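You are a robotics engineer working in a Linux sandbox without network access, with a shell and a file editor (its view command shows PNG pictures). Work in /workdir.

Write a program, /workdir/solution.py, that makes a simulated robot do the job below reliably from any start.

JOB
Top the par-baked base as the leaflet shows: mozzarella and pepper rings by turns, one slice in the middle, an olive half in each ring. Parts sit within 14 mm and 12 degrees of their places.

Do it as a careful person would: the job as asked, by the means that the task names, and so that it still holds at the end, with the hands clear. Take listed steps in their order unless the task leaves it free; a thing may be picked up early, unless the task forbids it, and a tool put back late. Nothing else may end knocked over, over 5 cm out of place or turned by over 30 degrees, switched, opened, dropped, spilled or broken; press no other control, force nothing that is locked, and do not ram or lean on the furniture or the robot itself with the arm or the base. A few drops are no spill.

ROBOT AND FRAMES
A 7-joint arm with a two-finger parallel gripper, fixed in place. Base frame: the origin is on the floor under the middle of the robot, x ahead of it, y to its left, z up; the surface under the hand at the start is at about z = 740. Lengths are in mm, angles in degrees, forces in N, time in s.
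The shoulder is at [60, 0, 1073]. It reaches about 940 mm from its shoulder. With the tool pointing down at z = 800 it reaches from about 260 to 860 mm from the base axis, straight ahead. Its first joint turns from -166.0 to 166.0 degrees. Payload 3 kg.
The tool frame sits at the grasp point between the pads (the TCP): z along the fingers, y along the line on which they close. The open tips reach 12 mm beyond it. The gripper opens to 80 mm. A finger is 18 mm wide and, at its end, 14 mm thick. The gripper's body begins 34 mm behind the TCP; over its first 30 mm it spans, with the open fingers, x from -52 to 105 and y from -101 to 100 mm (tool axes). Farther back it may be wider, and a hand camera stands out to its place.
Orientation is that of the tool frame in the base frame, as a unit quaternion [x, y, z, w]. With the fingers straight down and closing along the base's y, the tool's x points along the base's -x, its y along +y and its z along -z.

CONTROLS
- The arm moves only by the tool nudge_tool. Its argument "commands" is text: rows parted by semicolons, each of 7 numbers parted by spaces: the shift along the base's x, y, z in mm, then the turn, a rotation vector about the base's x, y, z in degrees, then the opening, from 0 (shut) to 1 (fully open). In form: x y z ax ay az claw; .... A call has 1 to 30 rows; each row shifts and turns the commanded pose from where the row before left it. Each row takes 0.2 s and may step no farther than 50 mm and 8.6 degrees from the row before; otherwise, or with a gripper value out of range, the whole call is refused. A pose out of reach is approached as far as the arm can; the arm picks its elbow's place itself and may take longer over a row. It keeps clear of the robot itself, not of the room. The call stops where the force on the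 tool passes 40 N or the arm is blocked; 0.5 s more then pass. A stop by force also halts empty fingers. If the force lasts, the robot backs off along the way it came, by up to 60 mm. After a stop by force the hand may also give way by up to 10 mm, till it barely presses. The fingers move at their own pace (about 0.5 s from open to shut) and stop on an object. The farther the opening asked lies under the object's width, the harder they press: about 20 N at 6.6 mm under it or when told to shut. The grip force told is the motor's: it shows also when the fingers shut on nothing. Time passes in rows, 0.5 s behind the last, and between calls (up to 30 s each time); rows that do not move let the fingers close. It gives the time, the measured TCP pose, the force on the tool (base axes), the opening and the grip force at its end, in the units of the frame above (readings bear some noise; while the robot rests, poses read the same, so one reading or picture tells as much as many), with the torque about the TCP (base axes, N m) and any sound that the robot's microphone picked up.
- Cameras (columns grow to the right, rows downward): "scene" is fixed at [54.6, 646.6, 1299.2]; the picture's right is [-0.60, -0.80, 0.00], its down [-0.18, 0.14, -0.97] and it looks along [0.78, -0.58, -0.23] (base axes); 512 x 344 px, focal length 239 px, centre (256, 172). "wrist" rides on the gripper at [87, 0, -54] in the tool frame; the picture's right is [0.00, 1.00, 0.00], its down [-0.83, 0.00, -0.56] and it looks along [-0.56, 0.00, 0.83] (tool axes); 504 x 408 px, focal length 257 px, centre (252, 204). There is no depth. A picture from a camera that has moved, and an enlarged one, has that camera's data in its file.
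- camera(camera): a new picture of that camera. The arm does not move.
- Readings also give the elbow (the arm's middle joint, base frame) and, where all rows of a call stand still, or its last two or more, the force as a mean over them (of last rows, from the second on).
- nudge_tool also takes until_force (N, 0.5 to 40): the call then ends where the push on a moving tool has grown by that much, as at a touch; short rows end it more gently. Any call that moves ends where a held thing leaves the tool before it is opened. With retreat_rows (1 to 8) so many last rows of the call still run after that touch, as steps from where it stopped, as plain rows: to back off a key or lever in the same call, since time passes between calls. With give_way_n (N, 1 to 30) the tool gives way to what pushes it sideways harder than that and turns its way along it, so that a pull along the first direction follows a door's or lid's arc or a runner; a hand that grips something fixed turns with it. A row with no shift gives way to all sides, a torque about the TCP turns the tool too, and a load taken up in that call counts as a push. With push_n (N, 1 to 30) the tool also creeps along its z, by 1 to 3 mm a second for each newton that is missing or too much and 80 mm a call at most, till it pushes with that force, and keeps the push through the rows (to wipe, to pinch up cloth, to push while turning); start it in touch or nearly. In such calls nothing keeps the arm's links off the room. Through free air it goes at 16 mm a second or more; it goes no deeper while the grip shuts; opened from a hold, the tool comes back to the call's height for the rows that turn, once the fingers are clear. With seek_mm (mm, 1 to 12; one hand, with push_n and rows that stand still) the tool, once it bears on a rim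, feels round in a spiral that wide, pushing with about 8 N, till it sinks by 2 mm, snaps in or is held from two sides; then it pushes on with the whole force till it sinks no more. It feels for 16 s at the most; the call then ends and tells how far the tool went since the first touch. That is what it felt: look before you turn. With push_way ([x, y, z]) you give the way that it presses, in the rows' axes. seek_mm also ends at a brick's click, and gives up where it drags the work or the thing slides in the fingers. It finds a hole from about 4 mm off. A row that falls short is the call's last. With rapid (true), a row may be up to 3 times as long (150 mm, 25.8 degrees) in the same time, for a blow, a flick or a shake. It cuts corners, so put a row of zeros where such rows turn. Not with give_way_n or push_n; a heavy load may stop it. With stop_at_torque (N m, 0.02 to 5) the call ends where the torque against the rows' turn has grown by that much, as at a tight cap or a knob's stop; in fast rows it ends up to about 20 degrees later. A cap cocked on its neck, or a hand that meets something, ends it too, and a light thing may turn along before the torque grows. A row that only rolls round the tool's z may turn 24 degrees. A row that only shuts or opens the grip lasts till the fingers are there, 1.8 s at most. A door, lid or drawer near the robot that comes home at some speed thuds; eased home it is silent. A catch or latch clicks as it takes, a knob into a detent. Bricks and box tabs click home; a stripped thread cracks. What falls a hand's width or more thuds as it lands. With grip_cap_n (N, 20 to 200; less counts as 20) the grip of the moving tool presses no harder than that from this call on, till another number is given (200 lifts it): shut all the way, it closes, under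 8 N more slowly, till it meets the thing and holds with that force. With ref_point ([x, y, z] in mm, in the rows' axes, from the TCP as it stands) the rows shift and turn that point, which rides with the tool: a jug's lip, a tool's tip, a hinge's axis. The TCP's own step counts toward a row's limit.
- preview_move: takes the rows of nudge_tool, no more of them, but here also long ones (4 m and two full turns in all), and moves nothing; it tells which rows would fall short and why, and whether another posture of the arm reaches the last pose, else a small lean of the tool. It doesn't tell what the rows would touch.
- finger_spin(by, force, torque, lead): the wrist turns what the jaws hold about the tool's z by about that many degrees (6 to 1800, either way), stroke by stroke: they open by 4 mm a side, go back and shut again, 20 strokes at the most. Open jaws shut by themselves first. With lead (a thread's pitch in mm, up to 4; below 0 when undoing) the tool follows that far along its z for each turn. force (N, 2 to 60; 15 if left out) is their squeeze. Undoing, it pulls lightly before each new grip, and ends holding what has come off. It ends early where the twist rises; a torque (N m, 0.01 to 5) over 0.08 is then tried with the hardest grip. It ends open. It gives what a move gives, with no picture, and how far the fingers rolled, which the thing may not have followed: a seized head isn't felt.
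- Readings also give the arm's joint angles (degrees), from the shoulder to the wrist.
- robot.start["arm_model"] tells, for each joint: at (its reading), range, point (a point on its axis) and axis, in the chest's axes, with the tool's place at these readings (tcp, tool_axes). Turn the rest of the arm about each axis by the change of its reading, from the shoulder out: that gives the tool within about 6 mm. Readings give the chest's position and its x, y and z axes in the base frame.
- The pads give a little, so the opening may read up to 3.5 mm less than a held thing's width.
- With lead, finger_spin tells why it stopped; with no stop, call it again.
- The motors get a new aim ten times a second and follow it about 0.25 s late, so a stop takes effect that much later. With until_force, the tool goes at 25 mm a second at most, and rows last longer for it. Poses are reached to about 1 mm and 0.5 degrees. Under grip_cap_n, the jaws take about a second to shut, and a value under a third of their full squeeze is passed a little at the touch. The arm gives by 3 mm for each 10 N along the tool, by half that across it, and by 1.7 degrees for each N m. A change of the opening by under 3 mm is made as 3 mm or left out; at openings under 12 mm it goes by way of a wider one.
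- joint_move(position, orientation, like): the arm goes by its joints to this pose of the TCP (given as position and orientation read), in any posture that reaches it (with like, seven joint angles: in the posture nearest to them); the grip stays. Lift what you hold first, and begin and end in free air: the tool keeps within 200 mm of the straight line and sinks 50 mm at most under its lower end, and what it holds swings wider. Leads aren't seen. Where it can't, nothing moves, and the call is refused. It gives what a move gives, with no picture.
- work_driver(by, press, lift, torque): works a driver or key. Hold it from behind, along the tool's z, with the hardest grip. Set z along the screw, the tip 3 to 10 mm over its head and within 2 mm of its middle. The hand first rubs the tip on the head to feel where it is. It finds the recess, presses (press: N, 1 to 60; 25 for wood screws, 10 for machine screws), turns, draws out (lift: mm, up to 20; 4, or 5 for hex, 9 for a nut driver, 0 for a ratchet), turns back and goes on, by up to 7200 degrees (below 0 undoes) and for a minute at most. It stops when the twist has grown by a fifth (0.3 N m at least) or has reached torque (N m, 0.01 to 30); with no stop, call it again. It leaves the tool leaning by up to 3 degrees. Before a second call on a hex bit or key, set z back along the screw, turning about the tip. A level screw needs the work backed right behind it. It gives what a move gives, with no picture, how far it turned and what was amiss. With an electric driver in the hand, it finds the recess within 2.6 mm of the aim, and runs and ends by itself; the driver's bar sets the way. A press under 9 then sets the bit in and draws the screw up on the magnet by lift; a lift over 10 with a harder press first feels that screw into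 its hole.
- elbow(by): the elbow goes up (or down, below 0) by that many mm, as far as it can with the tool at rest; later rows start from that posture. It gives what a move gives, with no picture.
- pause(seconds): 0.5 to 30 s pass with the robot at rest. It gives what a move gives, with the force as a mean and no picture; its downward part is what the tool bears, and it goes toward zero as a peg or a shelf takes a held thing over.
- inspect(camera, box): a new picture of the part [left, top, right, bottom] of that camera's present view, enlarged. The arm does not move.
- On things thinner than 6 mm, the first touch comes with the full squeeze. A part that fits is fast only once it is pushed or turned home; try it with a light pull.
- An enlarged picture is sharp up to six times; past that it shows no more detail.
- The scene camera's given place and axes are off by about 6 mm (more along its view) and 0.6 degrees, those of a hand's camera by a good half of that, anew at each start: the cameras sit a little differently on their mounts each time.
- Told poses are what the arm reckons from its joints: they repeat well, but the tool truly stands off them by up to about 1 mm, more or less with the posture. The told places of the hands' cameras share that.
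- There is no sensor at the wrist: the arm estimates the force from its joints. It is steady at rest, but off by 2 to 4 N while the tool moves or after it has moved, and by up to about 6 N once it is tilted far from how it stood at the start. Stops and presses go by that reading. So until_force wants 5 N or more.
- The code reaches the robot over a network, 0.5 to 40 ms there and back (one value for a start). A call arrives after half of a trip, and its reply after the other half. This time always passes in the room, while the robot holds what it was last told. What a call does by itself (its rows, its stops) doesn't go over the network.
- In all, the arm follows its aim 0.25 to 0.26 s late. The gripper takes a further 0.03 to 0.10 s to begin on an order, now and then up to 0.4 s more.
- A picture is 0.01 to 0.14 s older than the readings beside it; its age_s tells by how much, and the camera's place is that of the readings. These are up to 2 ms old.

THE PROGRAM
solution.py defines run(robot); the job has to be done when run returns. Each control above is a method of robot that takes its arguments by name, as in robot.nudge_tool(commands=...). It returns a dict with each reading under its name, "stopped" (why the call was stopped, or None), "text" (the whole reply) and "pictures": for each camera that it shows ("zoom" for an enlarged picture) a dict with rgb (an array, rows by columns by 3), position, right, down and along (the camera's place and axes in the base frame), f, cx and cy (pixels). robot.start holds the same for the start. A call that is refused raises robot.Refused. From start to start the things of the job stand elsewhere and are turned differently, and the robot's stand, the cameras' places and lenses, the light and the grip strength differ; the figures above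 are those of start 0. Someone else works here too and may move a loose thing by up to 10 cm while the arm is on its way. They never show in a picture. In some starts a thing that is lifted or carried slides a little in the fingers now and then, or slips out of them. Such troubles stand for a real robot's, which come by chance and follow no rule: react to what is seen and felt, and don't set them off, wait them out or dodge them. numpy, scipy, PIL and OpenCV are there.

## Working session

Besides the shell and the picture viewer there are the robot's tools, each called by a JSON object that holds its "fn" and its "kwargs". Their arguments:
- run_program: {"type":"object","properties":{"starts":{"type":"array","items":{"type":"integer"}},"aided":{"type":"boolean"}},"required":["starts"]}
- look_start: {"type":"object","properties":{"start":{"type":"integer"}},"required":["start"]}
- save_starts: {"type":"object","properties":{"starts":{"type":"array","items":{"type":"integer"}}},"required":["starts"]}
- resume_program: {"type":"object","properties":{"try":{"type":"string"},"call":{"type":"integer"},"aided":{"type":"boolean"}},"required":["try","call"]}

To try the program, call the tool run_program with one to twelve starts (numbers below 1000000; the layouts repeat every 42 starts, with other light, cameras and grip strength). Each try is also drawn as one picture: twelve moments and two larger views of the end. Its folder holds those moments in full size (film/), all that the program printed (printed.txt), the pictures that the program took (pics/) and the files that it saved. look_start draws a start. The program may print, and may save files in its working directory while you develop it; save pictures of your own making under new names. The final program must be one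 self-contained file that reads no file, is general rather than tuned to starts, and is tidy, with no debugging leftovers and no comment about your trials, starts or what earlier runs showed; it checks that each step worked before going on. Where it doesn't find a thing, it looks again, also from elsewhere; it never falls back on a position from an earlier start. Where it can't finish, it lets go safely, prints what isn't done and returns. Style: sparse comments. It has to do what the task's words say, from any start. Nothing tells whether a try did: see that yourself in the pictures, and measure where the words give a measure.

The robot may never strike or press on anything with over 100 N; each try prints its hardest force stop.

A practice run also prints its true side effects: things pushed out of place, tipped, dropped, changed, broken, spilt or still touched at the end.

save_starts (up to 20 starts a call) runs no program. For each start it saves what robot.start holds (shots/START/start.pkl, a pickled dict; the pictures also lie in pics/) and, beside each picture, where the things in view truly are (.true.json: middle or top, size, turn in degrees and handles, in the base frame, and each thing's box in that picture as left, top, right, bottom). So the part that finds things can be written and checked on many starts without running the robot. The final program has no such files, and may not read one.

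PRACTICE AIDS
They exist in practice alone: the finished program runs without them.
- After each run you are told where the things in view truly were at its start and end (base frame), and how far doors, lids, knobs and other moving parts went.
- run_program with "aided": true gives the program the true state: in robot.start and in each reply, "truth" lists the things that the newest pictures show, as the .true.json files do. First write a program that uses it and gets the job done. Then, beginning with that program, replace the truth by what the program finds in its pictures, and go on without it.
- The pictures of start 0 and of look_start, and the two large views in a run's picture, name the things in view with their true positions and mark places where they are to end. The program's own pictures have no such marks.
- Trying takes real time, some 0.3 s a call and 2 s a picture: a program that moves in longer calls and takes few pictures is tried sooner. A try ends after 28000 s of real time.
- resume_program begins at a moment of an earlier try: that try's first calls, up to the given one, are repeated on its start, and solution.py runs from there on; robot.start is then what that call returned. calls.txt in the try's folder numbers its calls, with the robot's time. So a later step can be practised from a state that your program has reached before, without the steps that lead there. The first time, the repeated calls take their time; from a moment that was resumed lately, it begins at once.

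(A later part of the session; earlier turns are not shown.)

```bash
cd /workdir; ls; wc -l src/*.py; cat src/a_vision.py
```

```text
acc_show.sh
dev
lib0.py
meas.py
mont.py
odd.sh
pics
pics.py
runs
shots
solution.py
src
src_023
src_026
src_031
start0
truth.py
vis0.py
zoom.py
  269 src/a_vision.py
  325 src/b_world.py
  122 src/c_arm.py
  217 src/d_plan.py
  572 src/e_task.py
 1505 total
"""Tops a pizza base as its leaflet shows: slices, then pepper rings, then an olive half in each ring.

Lengths are in mm and angles in degrees, in the robot's base frame unless noted.
"""
import itertools
from dataclasses import dataclass, field, replace

import cv2
import numpy as np
from scipy.ndimage import gaussian_filter1d, map_coordinates
from scipy.optimize import least_squares
from scipy.spatial.transform import Rotation

TABLE = 740.0
TRAY_FLOOR, TRAY_RIM = TABLE + 4, TABLE + 11
BOARD, SAUCE, CRUST = TABLE + 12, TABLE + 19, TABLE + 27
BOARD_RADIUS, BASE_RADIUS, SAUCE_RADIUS = 142.0, 130.0, 112.0
TRAY_HALF, TRAY_CORNER, RIM_WIDTH = np.array([135.0, 95.0]), 16.0, 3.5
LEAFLET_HALF_WIDTH, LEAFLET_LEAN = 255.0, 0.58
PATTERN_RADIUS = 76.0
UP = np.array([0.0, 0.0, 1.0])


def heading(angle):
    angle = np.radians(angle)
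    return np.stack([np.cos(angle), np.sin(angle), 0 * angle], -1)


def azimuth(p):
    return float(np.degrees(np.arctan2(p[1], p[0])))


def wrap(angle, period=360.0):
    return (angle + period / 2) % period - period / 2


def spacing(a, b):
    return np.hypot(a[..., 0] - b[..., 0], a[..., 1] - b[..., 1])


def turn(yaw):
    return np.stack([heading(yaw), heading(yaw + 90.0), UP], -1)


def lathe(a, b, profile, count=48):
    ring = heading(np.arange(count) * 360.0 / count) * [a, b, 0]
    return np.concatenate([ring * scale + UP * z for scale, z in profile])


def ring_radius(angle):
    """Outer radius of a pepper ring, a rounded square with a corner at angle 0."""
    side = np.abs(heading(angle + 45.0)[..., :2])
    return 22.7 / np.sum(side ** 3.3, -1) ** (1 / 3.3)


def ring_hull():
    angles = np.arange(48) * 7.5
    rim = heading(angles) * ring_radius(angles)[:, None]
    return np.concatenate([rim * scale + UP * z for scale, z in ((0.965, 2.2), (0.99, 7.4))])


def tray_hull():
    arcs = heading(np.arange(36) * 10.0 + 5)
    return arcs * TRAY_CORNER + np.sign(arcs) * [*(TRAY_HALF - TRAY_CORNER), 0] + UP * (TRAY_RIM - TABLE - 1)


def greenness(r, g, b):
    return (2 * g - r - b) / (r + g + b + 30)


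def darkness(r, g, b):
    return -np.log(np.maximum(r, g) + 12)


def greyness(r, g, b):
    return np.log((b + 8) / (r + 8))


def paleness(r, g, b):
    return np.log(b + 12) + 1.5 * greyness(r, g, b)


def blackness(r, g, b):
    high = np.maximum(r, g)
    return darkness(r, g, b) - 1.2 * (high - np.minimum(np.minimum(r, g), b)) / (high + 20)


def redness(r, g, b):
    return (r - g - 0.5 * np.maximum(g - b, 0)) / (r + 20)


@dataclass(frozen=True, eq=False)
class Kind:
    """A sort of thing: its hull as it shows, a colour score that is higher inside it, and its symmetry."""
    name: str
    radius: float
    height: float
    hull: np.ndarray
    score: object
    contrast: float
    period: float = 0.0


DOME = [(1, 0)] + [(abs(np.cos(a)) ** 1.15, 3.5 + 6.7 * np.sin(a)) for a in np.radians(np.arange(0, 91, 10))]
SLICE = Kind("mozzarella slice", 23, 10, lathe(23.1, 23.1, [(1, 1.6), (1, 8)]), paleness, 0.11)
RING = Kind("pepper ring", 26, 9, ring_hull(), greenness, 0.08, 90.0)
OLIVE = Kind("olive half", 11.5, 10, lathe(10.95, 8.35, DOME), blackness, 0.2, 180.0)
TRAYS = (Kind("white tray", 135, 11, tray_hull(), greyness, 0.06, 180.0),
         Kind("black tray", 135, 11, tray_hull(), darkness, 0.14, 180.0))
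BASE = Kind("base", SAUCE_RADIUS, 0, lathe(SAUCE_RADIUS, SAUCE_RADIUS, [(1, 1.5)], 96), redness, 0.1)
TOPPINGS = (SLICE, RING, OLIVE)


@dataclass(eq=False)
class Thing:
    """A thing whose underside's middle is at pos and rises by slope (mm per mm along x and y).

    Height and slope follow from what it rests on, unless they were measured.
    """
    kind: Kind
    pos: np.ndarray
    yaw: float = 0.0
    slope: np.ndarray = field(default_factory=lambda: np.zeros(3))
    seen: float = 0.0
    match: float = 0.0
    swell: float = 0.0
    doubt: float = np.inf
    measured: bool = False

    def axes(self):
        steepness = np.linalg.norm(self.slope) + 1e-9
        lean = np.cross(self.slope, UP) * np.arctan(steepness) / steepness
        return Rotation.from_rotvec(lean).as_matrix() @ turn(self.yaw)

    def local(self, points):
        return (points - self.pos) @ turn(self.yaw)


class View:
    """A picture with its camera, corrected by mount (a shift in mm and a turn in degrees, camera axes)."""

    def __init__(self, picture, mount=np.zeros(6), hidden_by=()):
        self.picture, self.hidden_by = picture, hidden_by
        told = np.array([picture["right"], picture["down"], picture["along"]], float).T
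        self.origin = np.array(picture["position"], float) + told @ mount[:3]
        self.axes = told @ Rotation.from_rotvec(mount[3:], degrees=True).as_matrix()
        self.f = float(picture["f"])
        self.centre = np.array([picture["cx"], picture["cy"]], float) - 0.5
        self.scores = {}

    def project(self, points):
        d = (points - self.origin) @ self.axes
        return self.centre + self.f * d[..., :2] / np.maximum(d[..., 2:], 1.0)

    def scale(self, point):
        return self.f / max((point - self.origin) @ self.axes[:, 2], 1.0)

    def at_height(self, point, z):
        ray = point - self.origin
        return self.origin + ray * (z - self.origin[2]) / ray[2]

    def image(self, score):
        if score not in self.scores:
            rgb = cv2.GaussianBlur(np.asarray(self.picture["rgb"], np.float32), (0, 0), 0.6)
            image = score(*cv2.split(rgb)).astype(np.float32)
            for solid in self.hidden_by:
                cv2.fillConvexPoly(image, cv2.convexHull(self.project(solid).round().astype(np.int32)), np.nan)
            self.scores[score] = image
        return self.scores[score]

    def sample(self, score, pixels):
        """The score at these pixels; NaN outside the picture and behind the fingers."""
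        return map_coordinates(self.image(score), [pixels[..., 1], pixels[..., 0]], order=1, cval=np.nan)

    def read(self, score, points):
        return self.sample(score, self.project(points))


def outline(view, thing, count):
    """Evenly spaced points on the thing's silhouette, and their outward normals in the picture."""
    points = thing.pos + thing.kind.hull @ thing.axes().T
    level = view.origin + (points - view.origin) * (
        (thing.pos[2] - view.origin[2]) / (points[:, 2:] - view.origin[2]))
    order = cv2.convexHull(level[:, :2].astype(np.float32), returnPoints=False)[:, 0]
    order = np.append(order, order[0])
    length = np.append(0, np.cumsum(spacing(level[order[1:]], level[order[:-1]])))

    def along(values, shift=0.0):
        at = (np.arange(count) + shift) * length[-1] / count % length[-1]
        return np.stack([np.interp(at, length, column) for column in values[order].T], -1)

    tangent = view.project(along(level, 0.5)) - view.project(along(level, -0.5))
    normal = tangent[:, ::-1] * [1, -1] / np.maximum(np.linalg.norm(tangent, axis=1, keepdims=True), 1e-6)
    if np.sum(normal * (view.project(along(level)) - view.project(thing.pos))) < 0:
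        normal = -normal
    return along(points), normal


def find_edges(view, score, pixels, normal, reach, width):
    """Offset and height of the strongest falling edge along each normal, and whether the spot is in sight."""
    steps = np.arange(-int(4 * reach / width) - 12, int(4 * reach / width) + 13) * width / 4
    profile = view.sample(score, pixels[:, None] + steps[:, None] * normal[:, None])
    profile = gaussian_filter1d(profile, 2.0, axis=1, truncate=2.0, mode="nearest")
    fall, steps = profile[:, :-8] - profile[:, 8:], steps[4:-4]
    in_sight = np.isfinite(fall[:, len(steps) // 2])
    fall = np.nan_to_num(fall)
    peak = (fall >= np.roll(fall, 1, 1)) & (fall >= np.roll(fall, -1, 1)) & (np.abs(steps) <= reach + width / 2)
    best = np.argmax(fall * peak / (1 + 0.5 * (steps / reach) ** 2), axis=1)
    return steps[best], (fall * peak)[np.arange(len(best)), best], in_sight


def compare(view, thing, reach, count):
    """The silhouette against the picture's edges, point by point and in mm.

    Gives what each change (shifts, tips, turn, swell) does there, the miss, a pixel's size, and what shows.
    """
    points, normal = outline(view, thing, count)
    pixels, levers = view.project(points), (points - thing.pos) / thing.kind.radius
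    motions = np.stack(np.broadcast_arrays(*np.eye(3), levers[:, :1] * UP - levers[:, 2:] * heading(0.0),
                                           levers[:, 1:2] * UP - levers[:, 2:] * heading(90.0),
                                           np.cross(thing.axes()[:, 2], levers)))
    gains = np.sum((view.project(points + motions) - pixels) * normal, axis=-1)
    scale = float(np.median(np.clip(np.hypot(*gains[:2]), 0.2, None)))
    offset, height, in_sight = find_edges(
        view, thing.kind.score, pixels, normal, max(reach * scale, 1.5), max(1.3, 0.5 * scale))
    return (np.vstack([gains / scale, np.ones(count)]).T, offset / scale, np.full(count, 1 / scale),
            in_sight, in_sight & (height > thing.kind.contrast))


def fit(view, thing, reaches=(6, 3, 2, 1.5), count=64, slack=0.6, anchor=0.0, more_views=()):
    """Shifts and turns the thing until its silhouette lies on the edges in the picture.

    Edges may be off by slack. The anchor holds it back in the directions that the picture leaves open.
    With more views its height and slope are fitted too.
    """
    kind, start = thing.kind, thing
    thing = replace(thing, swell=0.0)
    stiffness = np.diag([0.02 + anchor] * 2 + [0.1 if more_views else 1e9] * 3
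                        + [0.002 + anchor if kind.period else 1e9, 1.5])
    for reach in reaches:
        rows, miss, pixel, in_sight, strong = map(
            np.concatenate, zip(*(compare(v, thing, reach, count) for v in (view, *more_views))))
        limit = slack + 0.5 * pixel.mean()
        moved = np.array([*(thing.pos - start.pos), 0, 0, np.radians(thing.yaw - start.yaw) * kind.radius, 0])
        step = np.append(np.zeros(6), thing.swell)
        for spread in np.geomspace(max(reach, limit), limit * 0.7, 5):
            weight = strong / (1 + ((miss - rows @ step) / spread) ** 2) ** 2
            step = np.linalg.solve((rows.T * weight) @ rows + stiffness, (rows.T * weight) @ miss - anchor * moved)
        good = strong & (np.abs(miss - rows @ step) < limit)
        thing = replace(thing, pos=thing.pos + [*step[:2], 0], yaw=thing.yaw + np.degrees(step[5] / kind.radius),
                        swell=step[6], seen=in_sight.mean(), match=good.mean())
        if more_views:
            thing.pos[2] += step[2]
            thing.slope = np.clip(thing.slope + np.append(step[3:5], 0) / kind.radius, -1.5, 1.5)
    return replace(thing, doubt=np.linalg.norm(thing.pos - view.origin) ** 2 / (
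        view.origin[2] - thing.pos[2]) / max(thing.match, 0.05) ** 2 / np.sqrt(view.f))


def triangulate(views, part):
    """The pose on which views from several sides agree, whatever the part rests on."""
    slopes = [part.slope, *(0.5 * heading(np.arange(4) * 90.0) + part.slope)]
    yaws = part.yaw + np.arange(0, part.kind.period or 1, 45 if part.kind is RING else 60)
    return max((fit(views[0], replace(part, slope=slope, yaw=yaw, measured=True), (10, 8, 6, 4, 3, 2, 1.5),
                    more_views=views[1:]) for slope in slopes for yaw in yaws), key=lambda t: t.match)


def fit_any_yaw(view, thing):
    turns = np.arange(0, thing.kind.period or 1, 45 if thing.kind is OLIVE else 30)
    return max((fit(view, replace(thing, yaw=thing.yaw + t)) for t in turns), key=lambda t: t.match)
```

```bash
cd /workdir; cat src/b_world.py
```

```text
def grid(centre, yaw, half_x, half_y, pitch):
    """Level points round centre; rows run along yaw, columns to its left."""
    x, y = (np.arange(-int(half / pitch), int(half / pitch) + 1) * pitch for half in (half_x, half_y))
    return centre + x[:, None, None] * heading(float(yaw)) + y[None, :, None] * heading(yaw + 90.0)


def area_mean(image, mask):
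    """Mean of the image's known values under the mask at every place, and the share that is known."""
    known, kernel = np.isfinite(image).astype(np.float32), (mask / mask.sum()).astype(np.float32)
    total, share = (cv2.filter2D(a, -1, kernel, borderType=cv2.BORDER_CONSTANT)
                    for a in (np.nan_to_num(image).astype(np.float32), known))
    return total / np.maximum(share, 1e-3), share


def find_base(view):
    """The sauce disc, wherever within reach it is, or None."""
    points = grid(UP * SAUCE, 0.0, 1050, 1050, 5)
    red = np.clip((view.read(redness, points) - 0.2) / 0.15, 0, 1)
    red[(points - view.origin) @ view.axes[:, 2] < 30] = np.nan
    r = np.linalg.norm(grid(np.zeros(3), 0.0, 150, 150, 5), axis=-1)
    inside, share = area_mean(red, r < SAUCE_RADIUS - 5)
    outside, _ = area_mean(red, (r > SAUCE_RADIUS + 12) & (r < 150))
    rating = (inside - 1.5 * outside) * np.sqrt(np.clip(share, 0, 1)) * (np.hypot(*points.T[:2]).T < 900)
    best = np.unravel_index(np.argmax(rating), rating.shape)
    if rating[best] < 0.35:
        return None
    return fit_base(view, Thing(BASE, points[best]))


def fit_base(view, base):
    return fit(view, base, (25, 10, 6, 5), 96, slack=3.0, anchor=0.05)


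def find_leaflet(view, base):
    """The direction in which the leaflet stands behind the base, and a point on its foot, or None."""
    centre, best = base.pos * [1, 1, 0] + UP * (TABLE + 1), (0.015, None, None)
    for yaw in azimuth(base.pos) + np.arange(-35, 35.1, 1.0):
        strip = view.read(greyness, grid(centre + 200 * heading(yaw), yaw, 56, 160, 2))
        rise = np.clip(np.nan_to_num(strip[3:] - strip[:-3]), -0.12, 0.12)
        rise = (rise.mean(axis=1) - 0.3 * rise.std(axis=1)) * np.linspace(1, 0.7, len(rise))
        if rise.max() > best[0]:
            best = (rise.max(), yaw, 147.0 + 2 * np.argmax(rise))
    _, yaw, distance = best
    if yaw is None:
        return None
    across = np.arange(-170, 171, 4.0)
    for reach in (8, 3):
        points = centre + distance * heading(yaw) + across[:, None] * heading(yaw + 90)
        toward = view.project(points - heading(yaw)) - view.project(points)
        px = np.linalg.norm(toward, axis=1)
        offset, height, _ = find_edges(view, greyness, view.project(points), toward / px[:, None], reach, 1.5)
        line = least_squares(lambda k: (k[0] + k[1] * across / 100 - offset / px) * (height > 0.05),
                             [0.0, 0.0], loss="soft_l1", f_scale=0.5).x
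        distance, yaw = distance - line[0], yaw + np.degrees(line[1] / 100)
    return yaw, centre + distance * heading(yaw)


def fit_tray(view, tray, reaches=(10, 7, 5.5), anchor=0.0):
    return fit(view, tray, reaches, 160, slack=1.0, anchor=anchor)


def find_tray(view, centre, yaw):
    """The tray that lies near centre, turned roughly by yaw, or None."""
    x, y, _ = np.abs(grid(np.zeros(3), 0.0, 150, 111, 3)).transpose(2, 0, 1)
    depth = np.maximum(x - TRAY_HALF[0], y - TRAY_HALF[1])
    found = []
    for kind in TRAYS:
        best = (-np.inf,)
        for angle in yaw + np.arange(-40, 41, 4.0):
            points = grid(centre * [1, 1, 0] + UP * TRAY_RIM, angle, 290, 250, 3)
            score = view.read(kind.score, points)
            score = np.clip(score - np.nanmedian(score), -2 * kind.contrast, 5 * kind.contrast)
            inside, share = area_mean(score, (depth < -1) & (depth > -14))
            rating = (inside - area_mean(score, (depth > 1) & (depth < 12))[0]) * (share > 0.5) * share
            at = np.unravel_index(np.argmax(rating), rating.shape)
            best = max(best, (rating[at], angle, tuple(points[at][:2])))
        found.append(fit_tray(view, Thing(kind, np.array([*best[2], TABLE]), best[1])))
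    white, black = found
    tray = black if black.match > 0.7 or black.match > white.match else white
    return tray if tray.match > 0.5 else None


def box_distance(points, tray, corner):
    over = np.abs(tray.local(points)[..., :2]) - TRAY_HALF + corner
    return np.linalg.norm(np.maximum(over, 0), axis=-1) + np.minimum(over.max(axis=-1), 0) - corner


def near_end(tray):
    """The direction along the tray toward the robot."""
    return tray.yaw + 180 * (heading(tray.yaw) @ tray.pos > 0)


def shift(things, motion):
    for thing in things:
        thing.pos = thing.pos + motion


def part_distance(points, part):
    x, y, _ = np.moveaxis(part.local(points), -1, 0)
    r = np.hypot(x, y)
    if part.kind is RING:
        return np.abs(r - ring_radius(np.degrees(np.arctan2(y, x))) + 2.6) - 2.6
    if part.kind is OLIVE:
        return r - (r + 1e-5) / np.hypot(x / 11.5 + 1e-6, y / 9.0)
    return r - part.kind.radius


def spot_candidates(view, kind, points, pitch):
    """Points of the grid round which the score falls outward as it does at a part of this kind."""
    inner, outer, spread = {SLICE: (14, 30, 1), RING: (21, 35, 7), OLIVE: (5, 17, 5)}[kind]
    image = view.read(kind.score, points).astype(np.float32)
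    known = np.isfinite(image)
    size = 2 * int(spread / pitch / 2 + 0.5) + 1
    high = cv2.dilate(np.where(known, image, np.float32(-9)), np.ones((size, size), np.uint8))
    low = np.where(known, image, np.float32(9))
    rating = np.zeros_like(image)
    for way in heading(np.arange(12) * 30.0)[:, :2]:
        fall = (np.roll(high, np.round(way * inner / pitch).astype(int), (0, 1))
                - np.roll(low, np.round(way * outer / pitch).astype(int), (0, 1)))
        rating += np.clip(fall / kind.contrast - 0.5, 0, 2) / 24
    rating = cv2.GaussianBlur(rating, (0, 0), 3 / pitch)
    size = 2 * int(0.7 * kind.radius / pitch) + 1
    peaks = (rating > 0.42) & (rating >= cv2.dilate(rating, np.ones((size, size), np.uint8)))
    return points[peaks][np.argsort(-rating[peaks])[:16]]


def has_colour(view, part):
    """Whether the part's upper side has the colour of its kind."""
    kind = part.kind
    angles = np.arange(24) * 15.0
    radii = ring_radius(angles) - 2.5 if kind is RING else kind.radius * np.tile([0.2, 0.4, 0.55], 8)
    top = part.pos + (heading(angles) * radii[:, None] + UP * (kind.height - 2)) @ part.axes().T
    red, green = view.read(redness, top), view.read(greenness, top)
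    if np.isfinite(red).sum() < 6:
        return False
    if kind is RING:
        return np.nanmedian(green) > 0.1
    if kind is SLICE:
        return np.nanpercentile(red, 75) < 0.22 and np.nanpercentile(green, 35) < 0.1
    return (np.nanmedian(red) < 0.3 and np.nanmedian(green) < 0.1
            and np.nanpercentile(view.read(darkness, top), 75) > np.nanpercentile(view.image(darkness)[::4], 10) + 0.6)


def lies_under_ring(view, part):
    rim = part.pos + heading(np.arange(24) * 15.0) * 0.85 * part.kind.radius + UP * part.kind.height
    return part.kind is SLICE and np.mean(view.read(greenness, rim) > 0.15) > 0.15 and has_colour(view, part)


class World:
    """What is known of the base, the leaflet, the trays and the toppings."""

    def __init__(self, base, facing, leaflet):
        self.base, self.facing, self.leaflet = base, facing, leaflet
        self.pattern_yaw = facing
        self.trays, self.parts = [], []

    def point(self, ahead, left):
        return self.base.pos + ahead * heading(self.facing) + left * heading(self.facing + 90)

    def solids(self, without=()):
        """The height of each solid's top, its middle and radius, and the signed distance from its footprint."""
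        base = self.base.pos
        yield BOARD, base, BOARD_RADIUS, lambda p: spacing(p, base) - BOARD_RADIUS
        yield SAUCE, base, BASE_RADIUS, lambda p: spacing(p, base) - BASE_RADIUS
        yield CRUST, base, BASE_RADIUS, lambda p: np.maximum(
            spacing(p, base) - BASE_RADIUS, SAUCE_RADIUS - spacing(p, base))
        for tray in self.trays:
            if tray not in without:
                yield TRAY_FLOOR, tray.pos, 166, lambda p, t=tray: box_distance(p, t, 0)
                yield TRAY_RIM, tray.pos, 166, lambda p, t=tray: np.maximum(
                    box_distance(p, t, 0), -box_distance(p, t, TRAY_CORNER) - RIM_WIDTH)
        for part in self.parts:
            if part not in without:
                top = part.pos[2] + part.kind.height + np.linalg.norm(part.slope) * part.kind.radius * 0.7
                yield top, part.pos, part.kind.radius, lambda p, t=part: part_distance(p, t)

    def load(self, tray):
        """The tray and the parts on it."""
        return [tray] + [part for part in self.parts if box_distance(part.pos, tray, 0) < 0]

    def heights(self, points, without=()):
        level = np.full(points.shape[:-1], TABLE)
        for top, middle, radius, distance in self.solids(without):
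            if spacing(points, middle).min() < radius:
                level = np.where((distance(points) < 0) & (top > level), top, level)
        return level

    def leaflet_distance(self, points):
        d = (points - self.leaflet) @ turn(self.facing)
        return np.maximum(LEAFLET_LEAN * d[..., 2] - d[..., 0], np.abs(d[..., 1]) - LEAFLET_HALF_WIDTH)

    def clearance(self, points, without=(), gap=1.0, far=12.0):
        """Level distance of each point from what reaches up to within gap of it, told up to far."""
        room = np.where(points[..., 2] < TABLE + gap, -far, np.minimum(self.leaflet_distance(points), far))
        for top, middle, radius, distance in self.solids(without):
            near = points[..., 2] < top + gap
            near[near] = spacing(points[near], middle) < radius + far
            room[near] = np.minimum(room[near], distance(points[near]))
        return room

    def settle(self, view, part, without=()):
        """The part moved along its line of sight to where it would come to rest."""
        kind = part.kind
        disc = grid(np.zeros(3), 0.0, kind.radius, kind.radius, kind.radius / 8).reshape(-1, 3)
        outer = spacing(disc, np.zeros(3)) / kind.radius
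        foot = disc[(outer < (0.55 if kind is OLIVE else 0.82)) & (outer > (0.66 if kind is RING else -1))]
        middle = part.pos + UP * kind.height / 2

        def under(z):
            pos = view.at_height(middle, z + kind.height / 2) * [1, 1, 0]
            return pos + UP * z, self.heights(pos + foot, without)

        for z in (TRAY_FLOOR, SAUCE, TABLE, BOARD, SAUCE + SLICE.height):
            pos, level = under(z)
            if np.all(level == z):
                return replace(part, pos=pos, slope=np.zeros(3))
        slopes = grid(np.zeros(3), 0.0, 0.6, 0.6, 0.04).reshape(-1, 3)
        z = part.pos[2]
        for _ in range(4):
            pos, level = under(z)
            rest = np.max(level - 0.85 * slopes @ foot.T, axis=1) + np.linalg.norm(slopes, axis=1)
            best = np.argmin(rest)
            z += 0.7 * (rest[best] - z)
        return replace(part, pos=under(z)[0], slope=slopes[best] * 0.85)

    def fit_resting(self, view, part, without):
        for _ in range(2):
            resting = self.settle(view, part, without)
            if abs(resting.pos[2] - part.pos[2]) < 0.5 and np.allclose(resting.slope, part.slope, atol=0.03):
                break
            part = fit(view, resting)
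        return part

    def locate(self, view, part, without=()):
        """The part fitted to the picture and resting on what is under it."""
        found = fit(view, part)
        if found.match < 0.8 * found.seen and found.kind.period:
            found = fit_any_yaw(view, found)
        found = self.fit_resting(view, found, without)
        circle = part.kind.radius * heading(np.arange(12) * 30.0)
        if (0.3 < found.match < 0.75 * found.seen and has_colour(view, found)
                and np.ptp(self.heights(found.pos + 1.1 * circle, without)) > 0):
            for spot in found.pos + 0.3 * circle[::2]:
                other = fit(view, self.settle(view, replace(found, pos=spot), without))
                found = max(found, self.fit_resting(view, other, without), key=lambda t: t.match)
        return found

    def hidden_by_leaflet(self, view, points):
        rays = view.origin + (points - view.origin) * np.array([0.5, 0.75, 0.9, 1.0])[:, None, None]
        return (self.leaflet_distance(rays) < 4).any(axis=0)

    def update(self, view, missing=None):
        """Takes in a picture: refines the known parts, forgets those that are gone and adds new ones.

        Parts of a kind that is missing are also looked for in heaps, where only half of their outline shows.
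        """
        for part in list(self.parts):
            self.review(view, part)
        points = grid(self.point(-50, 0), self.facing, 310, 560, 2)
        points[..., 2] = np.where(spacing(points, self.base.pos) < BASE_RADIUS + 5, SAUCE, TRAY_FLOOR) + 5
        in_view = np.isfinite(view.read(redness, points)) & (spacing(points, view.origin) < 1.8 * (
            view.origin[2] - points[..., 2]))
        if not in_view.any():
            return
        rows, columns = np.nonzero(in_view)
        points = points[rows.min():rows.max() + 1, columns.min():columns.max() + 1]
        for kind in (RING, SLICE, OLIVE):
            spots = spot_candidates(view, kind, points, 2)
            guesses = [Thing(kind, spot - UP * 5) for spot in spots[~self.hidden_by_leaflet(view, spots)]]
            for guess in guesses:
                if not self.is_known(view, guess, 9):
                    part = self.locate(view, fit(view, guess, (8, 4)))
                    self.admit(view, part, max(0.6, 0.72 * part.seen), 9)
            if kind is missing:
                self.sift(view, guesses)

    def sift(self, view, guesses):
        """Tries places round each guess for parts that overlap."""
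        for guess in guesses:
            shifts = heading(np.arange(8) * 45.0) * 0.6 * guess.kind.radius
            tries = [fit(view, replace(guess, pos=guess.pos + shift, yaw=30.0 * i), (10, 6, 3, 2))
                     for i, shift in enumerate(shifts)]
            for part in sorted(tries, key=lambda t: -t.match):
                if part.match > 0.35 and not self.is_known(view, part, 4.5):
                    self.admit(view, self.locate(view, part), 0.45 if guess.kind is SLICE else 0.55, 4.5)

    def admit(self, view, part, least_match, apart):
        if (part.match > least_match and abs(part.swell) < 0.8 + 0.5 / view.scale(part.pos)
                and has_colour(view, part) and not self.is_known(view, part, apart)):
            trace("   new", part.kind.name, part.pos.round(1), part.slope.round(2), "m%.2f sw%.1f" % (part.match, part.swell), apart) if CLOCK[0] > 45 else 0  #T
            self.parts.append(part)

    def is_known(self, view, found, within):
        return any(part.kind is found.kind and spacing(view.at_height(found.pos, part.pos[2]), part.pos) < within
                   for part in self.parts)

    def review(self, view, part):
        above = [p for p in self.parts if p.pos[2] >= part.pos[2] - 0.5]
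        drop, away = view.origin[2] - part.pos[2], spacing(view.origin, part.pos)
        if away > 1.8 * drop or np.isnan(view.read(redness, part.pos + UP * 5 + 5 * np.eye(3))).all():
            return
        found = self.locate(view, part, above)
        moved = spacing(found.pos, part.pos) > 2.5 + 0.01 * np.hypot(drop, away)
        if found.match > 0.55 and has_colour(view, found):
            if moved or found.doubt < 1.3 * part.doubt:
                vars(part).update(vars(found))
        elif (found.seen > 0.8 and away < 1.3 * drop and not lies_under_ring(view, part)
              and (moved or found.match < 0.3 or not has_colour(view, found))):
            trace("   gone", part.kind.name, part.pos.round(1), "m%.2f" % found.match, moved, has_colour(view, found))  #T
            self.parts.remove(part)

    def places(self, kind):
        """Where the leaflet wants the parts of a kind."""
        start = self.pattern_yaw + (45 if kind is SLICE else 0)
        spots = [self.base.pos + PATTERN_RADIUS * heading(start + 90.0 * k) for k in range(4)]
        return [Thing(kind, spot, self.pattern_yaw + 90) for spot in spots + [self.base.pos] * (kind is SLICE)]

    def occupant(self, place, shift, angle):
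        """The part that lies flat at a place, within that shift and angle, or None."""
        kind = place.kind
        return next((part for part in self.parts if part.kind is kind and spacing(part.pos, place.pos) < shift
                     and abs(part.pos[2] - SAUCE) < 1 and np.isfinite(part.doubt)
                     and (not kind.period or abs(wrap(part.yaw - place.yaw, kind.period)) < angle)), None)
```

```bash
cd /workdir; cat src/c_arm.py src/d_plan.py
```

```text
CLOCK = [0.0]  #T
def trace(*a): open("trace.txt", "a").write("%5.1f " % CLOCK[0] + " ".join(map(str, a)) + "\n")  #T
SHOULDER = np.array([60.0, 0.0, 1073.0])
MAX_STRETCH = 714.0
YAW_RANGE = (-105.0, 192.0)
CAMERA, CAMERA_ALONG = np.array([87.0, 0.0, -54.0]), np.array([-0.56, 0.0, 0.83])
TIP, FINGER_HALF_WIDTH, FINGER_THICKNESS, FULL_OPENING = 12.3, 9.0, 14.0, 80.0
HAND = np.array([*itertools.product((-52, 0, 40), np.linspace(-101, 101, 13), (-34, -75)),
                 *itertools.product((70, 105), (-25, 0, 25), (-36, -90))], float)


def attitude(yaw, tilt):
    """Tool axes for fingers that point down and lean by tilt toward yaw; they close across that direction."""
    angles = np.stack(np.broadcast_arrays(yaw, 180.0 - np.asarray(tilt)), -1)
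    return Rotation.from_euler("ZY", angles, degrees=True).as_matrix()


def placed(points, position, axes):
    return position[..., None, :] + points @ np.swapaxes(axes, -1, -2)


def stretch(position, axes):
    """Distance from the shoulder to the wrist joint."""
    along = axes[..., 2]
    d = position - 207 * along - SHOULDER
    axial = np.sum(d * along, -1)
    return np.hypot(axial, np.linalg.norm(d - axial[..., None] * along, axis=-1) - 88)


def wrist_angle(yaw, position):
    return yaw - np.degrees(np.arctan2(position[..., 1], position[..., 0]))


class Arm:
    def __init__(self, robot):
        self.robot = robot
        self.opening = FULL_OPENING
        self.keep_out = None
        self.sag = 0.0
        self.take(robot.start)

    def take(self, reading):
        self.reading = reading
        CLOCK[0] = reading["time"]  #T
        self.position = np.array(reading["position"], float) - UP * self.sag
        self.axes = Rotation.from_quat(reading["orientation"]).as_matrix()
        middle = azimuth(self.position) + np.mean(YAW_RANGE)
        self.yaw = middle + wrap(azimuth(self.axes[:, 1]) - 90 - middle)
        self.tilt = float(np.degrees(np.arctan2(self.axes[:, 2] @ heading(self.yaw), -self.axes[2, 2])))

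    def allow_for(self, sag):
        """From now on the tool is taken to stand that much lower than the arm tells."""
        self.sag = sag
        self.take(self.reading)

    def fingers(self):
        """Convex pieces that cover the fingers."""
        tip = list(itertools.product((-10.5, 10.5), (-0.3, 16), (-10, 13.3)))
        link = [*itertools.product((-11, 11), (6, 19), (-6,)), *itertools.product((-14, 14), (10, 32), (-36,))]
        return [placed((np.array(piece) + [0, self.reading["opening"] / 2, 0]) * [1, side, 1], self.position, self.axes)
                for piece in (tip, link) for side in (1, -1)]

    def send(self, steps, **options):
        claw = self.opening / FULL_OPENING
        rows = "; ".join(" ".join(f"{value:.4f}" for value in (*step, claw)) for step in steps)
        self.take(self.robot.nudge_tool(commands=rows, **options))
        return self.reading["stopped"]

    def set_jaws(self, opening, **options):
        self.opening = opening
        self.send(np.zeros((2, 6)), **options)

    def path(self, position, yaw, tilt, step):
        """Rows that swing round the base to the pose, drawn in where it is out of reach or near the leaflet."""
        ends = [[np.hypot(*p[:2]), azimuth(p), p[2], y, t]
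                for p, y, t in ((self.position, self.yaw, self.tilt), (position, yaw, tilt))]
        radius, bearing, z, yaws, tilts = np.linspace(*ends, 150).T.copy()
        axes = attitude(yaws, tilts)
        for _ in range(200):
            points = heading(bearing) * radius[:, None] + UP * z[:, None]
            too_far = stretch(points, axes) > MAX_STRETCH + 2
            if self.keep_out:
                too_far |= self.keep_out(placed(HAND, points, axes)).min(axis=1) < 2
            if not too_far.any():
                break
            radius[too_far] -= 1.5
        points[0] = self.position
        effort = np.maximum(np.linalg.norm(np.diff(points, axis=0), axis=1) / step,
                            np.hypot(np.diff(yaws), np.diff(tilts)) / 7.8)
        effort = np.append(0, np.cumsum(effort + 1e-9))
        marks = np.linspace(0, effort[-1], int(np.ceil(effort[-1])) + 1)
        way = np.stack([np.interp(marks, effort, column) for column in (*points.T, yaws, tilts)], -1)
        turns = Rotation.from_matrix([self.axes, *attitude(way[1:, 3], way[1:, 4])])
        return np.hstack([np.diff(way[:, :3], axis=0), (turns[1:] * turns[:-1].inv()).as_rotvec(degrees=True)])

    def move(self, position, yaw=None, tilt=None, opening=None, step=45.0, **options):
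        """Goes to the pose; returns why it was stopped, or None."""
        if opening is not None:
            self.opening = opening
        rows = self.path(position, self.yaw if yaw is None else yaw, self.tilt if tilt is None else tilt, step)
        rows = np.vstack([rows, np.zeros(6)])
        for first in range(0, len(rows), 30):
            stopped = self.send(rows[first:first + 30], **options)
            if stopped:
                trace("   STOP", stopped, self.position, position.round(1), self.reading["contact_force"])  #T
                return stopped
        return None

    def rise(self, z, step=25.0):
        """Goes straight up to that height, also through stops for a part that seems to have left the fingers."""
        goal, yaw, tilt = self.position * [1, 1, 0] + UP * z, self.yaw, self.tilt
        for _ in range(3):
            if self.position[2] > z - 3 or not self.move(goal, yaw, tilt, step=step):
                return

    def aim(self, point, yaw, tilt, distance, opening=FULL_OPENING):
        """Puts the camera at that distance from the point, looking at it."""
        position = point - attitude(yaw, tilt) @ (CAMERA + distance * CAMERA_ALONG)
        yaw += np.clip(wrist_angle(yaw, position), *YAW_RANGE) - wrist_angle(yaw, position)
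        self.move(position, yaw, tilt, opening)


TILTS = (0, -5, -10, -15, -20, -25, -30, -35, -40, 5, 10)
RIM_OPENING = 18.0


@dataclass
class Grip:
    """A tool pose and the openings with which it takes a part."""
    position: np.ndarray
    yaw: float
    tilt: float
    wide: float
    shut: float
    cost: float


def finger_points(narrow, wide):
    """Points on both fingers, in tool axes, as they sweep between two openings."""
    narrow, wide = (np.asarray(opening, float)[..., None] / 2 for opening in (narrow, wide))
    face = [(x, share, 0, TIP) for x in np.linspace(-1, 1, 5) for share in np.linspace(0, 1, 5)]
    flank = [(x, share, flare, z) for x in (-1, 1) for share in (0, 0.5, 1)
             for flare, z in ((0, 7), (0, 1), (3, -8), (12, -24))]
    x, share, flare, z = np.array(face + flank).T
    y = narrow + share * (wide + FINGER_THICKNESS + flare - narrow)
    finger = np.stack(np.broadcast_arrays(x * FINGER_HALF_WIDTH, y, z), -1)
    return np.concatenate([finger, finger * [1, -1, 1]], axis=-2)


def tip_depth(tilt):
    return TIP * np.cos(np.radians(tilt)) + FINGER_HALF_WIDTH * np.abs(np.sin(np.radians(tilt)))


def pose_cost(world, arm, position, yaw, tilt):
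    """How awkward these tool poses are; infinite where the arm can't take them or the hand would touch something."""
    axes, wrist = attitude(yaw, tilt), wrist_angle(yaw, position)
    reach = stretch(position, axes)
    cost = 0.04 * np.maximum(reach - 695, 0) + 0.003 * np.abs(wrist - 20) + 0.002 * np.abs(yaw - arm.yaw)
    fine = (reach < MAX_STRETCH) & (wrist > YAW_RANGE[0]) & (wrist < YAW_RANGE[1])
    fine[fine] = world.clearance(placed(HAND, position[fine], axes[fine]), gap=3).min(axis=-1) > 5
    return np.where(fine, cost, np.inf)


def crowding(room, wanted):
    return np.where(room > 1.0, 4 * (np.maximum(wanted - room, 0) / wanted) ** 2, np.inf)


def holds(part):
    """Ways to take a part: yaw, shift along the pads, width there, wide and shut opening, and cost."""
    if part.kind is SLICE:
        return [(yaw, 0, 46, wide, 43, cost)
                for yaw in np.arange(0, 180, 7.5) for wide, cost in ((57, 0), (53, 0.8))]
    if part.kind is RING:
        flats, corners = part.yaw + np.array([45, 135]), part.yaw + np.array([0, 90])
        return ([(yaw, along, 45.4, wide, 42, cost + abs(along) / 8) for yaw in flats
                 for along in (0, -4, 4, -8, 8) for wide, cost in ((58, 0), (53, 0.8))]
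                + [(yaw, 0, 52, wide, 47.5, cost) for yaw in corners for wide, cost in ((62, 2.0), (58, 2.6))])
    ways = []
    for skew in np.arange(-75, 91, 7.5):
        width = 2 * np.hypot(*(heading(skew)[:2] * [9, 11.5]))
        ways += [(part.yaw + skew, along, width, width + extra, width - 4.2,
                  cost + abs(along) / 5 + 0.3 * (skew != 0) + abs(skew) / 60 + 0.5 * (abs(skew) > 16))
                 for along in (0, -2.5, 2.5) for extra, cost in ((10, 0), (6, 0.6))]
    return ways


def plan_grip(world, arm, part, shunned=()):
    """The best grip on a part whose fingers and hand are clear of everything else, or None."""
    tilts = TILTS if part.kind is not OLIVE or part.slope.any() else TILTS[:7]
    lifts = (2.0, 3.5) if not part.slope.any() else (0.0, 2.0, 3.5)
    yaw, along, width, wide, shut, cost, half_turns, tilt, lift = np.array(
        [(*way, *rest) for way in holds(part) for rest in itertools.product((-1, 0, 1), tilts, lifts)], float).T
    middle = azimuth(part.pos) + np.mean(YAW_RANGE)
    yaw = middle + wrap(yaw - middle, 180) + 180 * half_turns
    axes = attitude(yaw, tilt)
    corner = FINGER_HALF_WIDTH - np.minimum(FINGER_HALF_WIDTH, 1.7 / np.tan(np.radians(np.abs(tilt) + 0.01)))
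    pad = np.stack([np.sign(tilt) * corner, 0 * tilt, TIP + 0 * tilt], -1)
    offset = heading(yaw) * along[:, None]
    position = part.pos + offset - np.einsum("nij,nj->ni", axes, pad)
    position[:, 2] = part.pos[2] + offset @ part.slope + lift + tip_depth(tilt)
    level_tilt = tilt - np.degrees(np.arctan(heading(yaw) @ part.slope))
    cost = (cost + np.abs(lift - 2) * 0.8 + np.abs(level_tilt) * (0.12 if part.kind is OLIVE else 0.035)
            + 0.05 * np.maximum(level_tilt, 0) + 12 * np.abs(heading(yaw + 90) @ part.slope))
    for bad_yaw in shunned:
        cost += 1.2 * (np.abs(wrap(yaw - bad_yaw, 180)) < 20)
    wrist = wrist_angle(yaw, position)
    live = np.flatnonzero((stretch(position, axes) < MAX_STRETCH) & (wrist > YAW_RANGE[0]) & (wrist < YAW_RANGE[1]))
    best = None
    for batch in np.array_split(live[np.argsort(cost[live])], len(live) // 300 + 1):
        if not len(batch) or best and cost[batch[0]] > best.cost:
            break
        fingers = placed(finger_points(width[batch], wide[batch]), position[batch], axes[batch])
        total = (cost[batch] + crowding(world.clearance(fingers, [part]).min(axis=1), 5.0)
                 + pose_cost(world, arm, position[batch], yaw[batch], tilt[batch]))
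        i = batch[np.argmin(total)]
        if total.min() < (best.cost if best else np.inf):
            best = Grip(position[i], yaw[i], tilt[i], wide[i], shut[i], total.min())
    return best


@dataclass
class Held:
    """A part in the fingers: its place in tool axes, its yaw from the tool's, and the tilt that keeps it level."""
    kind: Kind
    offset: np.ndarray
    yaw: float
    tilt: float
    grip: Grip

    def is_square(self):
        """Whether the pads lie on its flat sides, so that its yaw can be trusted."""
        return not self.kind.period or abs(wrap(self.yaw - 45 * (self.kind is RING), self.kind.period)) < 20

    def thing(self, arm):
        return Thing(self.kind, arm.position + arm.axes @ self.offset, arm.yaw + self.yaw,
                     heading(arm.yaw) * np.tan(np.radians(arm.tilt - self.tilt)))


def plan_release(world, arm, held, place):
    """The tool's position and yaw that let the part down at the place from as low as the fingers can go, or None."""
    turns = np.arange(-180, 180, held.kind.period or 7.5)
    middle = azimuth(place.pos) + np.mean(YAW_RANGE)
    yaw, drop = np.array([*itertools.product(middle + wrap(place.yaw - held.yaw + turns - middle),
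                                             np.arange(2.5, 19, 1.5))]).T
    tilt = np.full(len(yaw), held.tilt)
    axes = attitude(yaw, tilt)
    position = place.pos + UP * drop[:, None] - axes @ held.offset
    fingers = placed(finger_points(held.grip.shut, held.grip.wide + 2), position, axes)
    cost = (0.4 * drop + crowding(world.clearance(fingers, gap=2.0).min(axis=1), 4.0)
            + pose_cost(world, arm, position, yaw, tilt))
    best = np.argmin(cost)
    return (position[best], yaw[best]) if np.isfinite(cost[best]) else None


def plan_push(world, arm, part):
    """Start, end, yaw and tilt of a stroke of the shut fingers that slides a part into the open, or None.

    A ring is dragged from inside, other parts are pushed from behind.
    """
    kind, best = part.kind, (-10.0, None)
    top = part.pos[2] + kind.height
    travel = np.linspace(0, 36, 8) if kind is RING else np.linspace(-12, 14, 8) - kind.radius
    fingers = (finger_points(0, 0) - UP * TIP) * [1.2, 1.1, 1]
    middle = azimuth(part.pos) + np.mean(YAW_RANGE)
    for way in np.arange(0, 360, 15.0):
        ahead = part.pos + UP + heading(way) * np.linspace(0, kind.radius + 8, 5)[:, None]
        room = world.clearance(ahead, [part], 0, 60)
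        if room[1:].min() <= min(room[0], kind.radius) or room[-1] < room[0] + 2:
            continue
        tips = part.pos + heading(way) * travel[:, None]
        yaws = (part.yaw + np.add.outer([45, 135, 225, 315], [0, -5, 5, -10, 10]).ravel() if kind is RING
                else way + np.array([0, 180]))
        for tilt, yaw in itertools.product(TILTS, middle + wrap(yaws - middle)):
            axes = attitude(yaw, tilt)
            position, rating = tips - TIP * axes[:, 2], room[-1] - room[0] - 0.2 * abs(tilt)
            if rating <= best[0] or stretch(position + UP * 8, axes).max() > MAX_STRETCH:
                continue
            swept = placed(fingers, tips, axes)
            lift = UP * np.max(np.maximum(world.heights(swept, [part]) + 1.3, part.pos[2] + 3) - swept[..., 2])
            swept, position = swept + lift, position + lift
            if swept[..., 2].min() < top - 1.2:
                gap = part_distance(swept[0, swept[0, :, 2] < top + 1], part).min()
                rating -= (8 * max(1 - gap, 0) + 99 * (gap < -0.2)
                           + pose_cost(world, arm, position, np.full(8, yaw), np.full(8, tilt)).max())
                best = max(best, (rating, (position[0], position[-1], yaw, tilt)), key=lambda b: b[0])
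    return best[1]


def plan_haul(world, arm, part, tray, limit):
    """The least slide of its tray toward the robot after which a part can be got at, or None."""
    load = world.load(tray)
    for distance in np.arange(50, limit + 1, 30):
        motion = distance * heading(near_end(tray))
        shift(load, motion)
        way = plan_grip(world, arm, part) or plan_push(world, arm, part)
        shift(load, -motion)
        if way:
            return motion
    return None


def plan_rim_grip(world, arm, tray):
    """A grip on the rim at the tray's near end, or None."""
    end, middle = near_end(tray), azimuth(tray.pos) + np.mean(YAW_RANGE)
    yaws = middle + wrap(np.array([-90, 90]) + end - middle)
    across, yaw = np.array([*itertools.product(np.arange(-65, 66, 5), yaws)]).T
    position = (tray.pos + heading(end) * (TRAY_HALF[0] - RIM_WIDTH / 2) + heading(end + 90) * across[:, None]
                + UP * (TRAY_FLOOR - TABLE + 2 + TIP))
    fingers = placed(finger_points(RIM_WIDTH, RIM_OPENING), position, attitude(yaw, 0.0))
    cost = (np.abs(across) / 40 + crowding(world.clearance(fingers, [tray]).min(axis=1), 6.0)
            + pose_cost(world, arm, position, yaw, 0 * yaw))
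    i = np.argmin(cost)
    return Grip(position[i], yaw[i], 0.0, RIM_OPENING, 0.0, cost[i]) if np.isfinite(cost[i]) else None


def tray_spots(world, margin):
    return np.concatenate([grid(tray.pos + UP * (TRAY_FLOOR - TABLE), tray.yaw, *(TRAY_HALF - margin), 10)
                           for tray in world.trays]).reshape(-1, 3)


def plan_probe(world, arm):
    """The tool's position and yaw at which the shut fingers touch a bare spot of a tray's floor, or None."""
    spots = tray_spots(world, 25)
    position, yaw = spots + UP * TIP, np.array([azimuth(spot) for spot in spots])
    room = world.clearance(spots + UP * 2, far=35)
    cost = np.where(room > 20, pose_cost(world, arm, position, yaw, 0 * yaw) - 0.5 * room
                    + 0.01 * spacing(spots, world.base.pos), np.inf)
    best = np.argmin(cost)
    return (position[best], yaw[best]) if np.isfinite(cost[best]) else None


def spare_place(world, kind, yaw):
    """A free spot on a tray for a part that is in the way."""
    spots = tray_spots(world, 45)
    own = np.array([min(world.trays, key=lambda t: spacing(t.pos, s)).kind is TRAYS[kind is SLICE] for s in spots])
    rating = world.clearance(spots + UP * 2, far=60) + 15 * own - 0.08 * np.hypot(*spots.T[:2])
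    return Thing(kind, spots[np.argmax(rating)], yaw)
```

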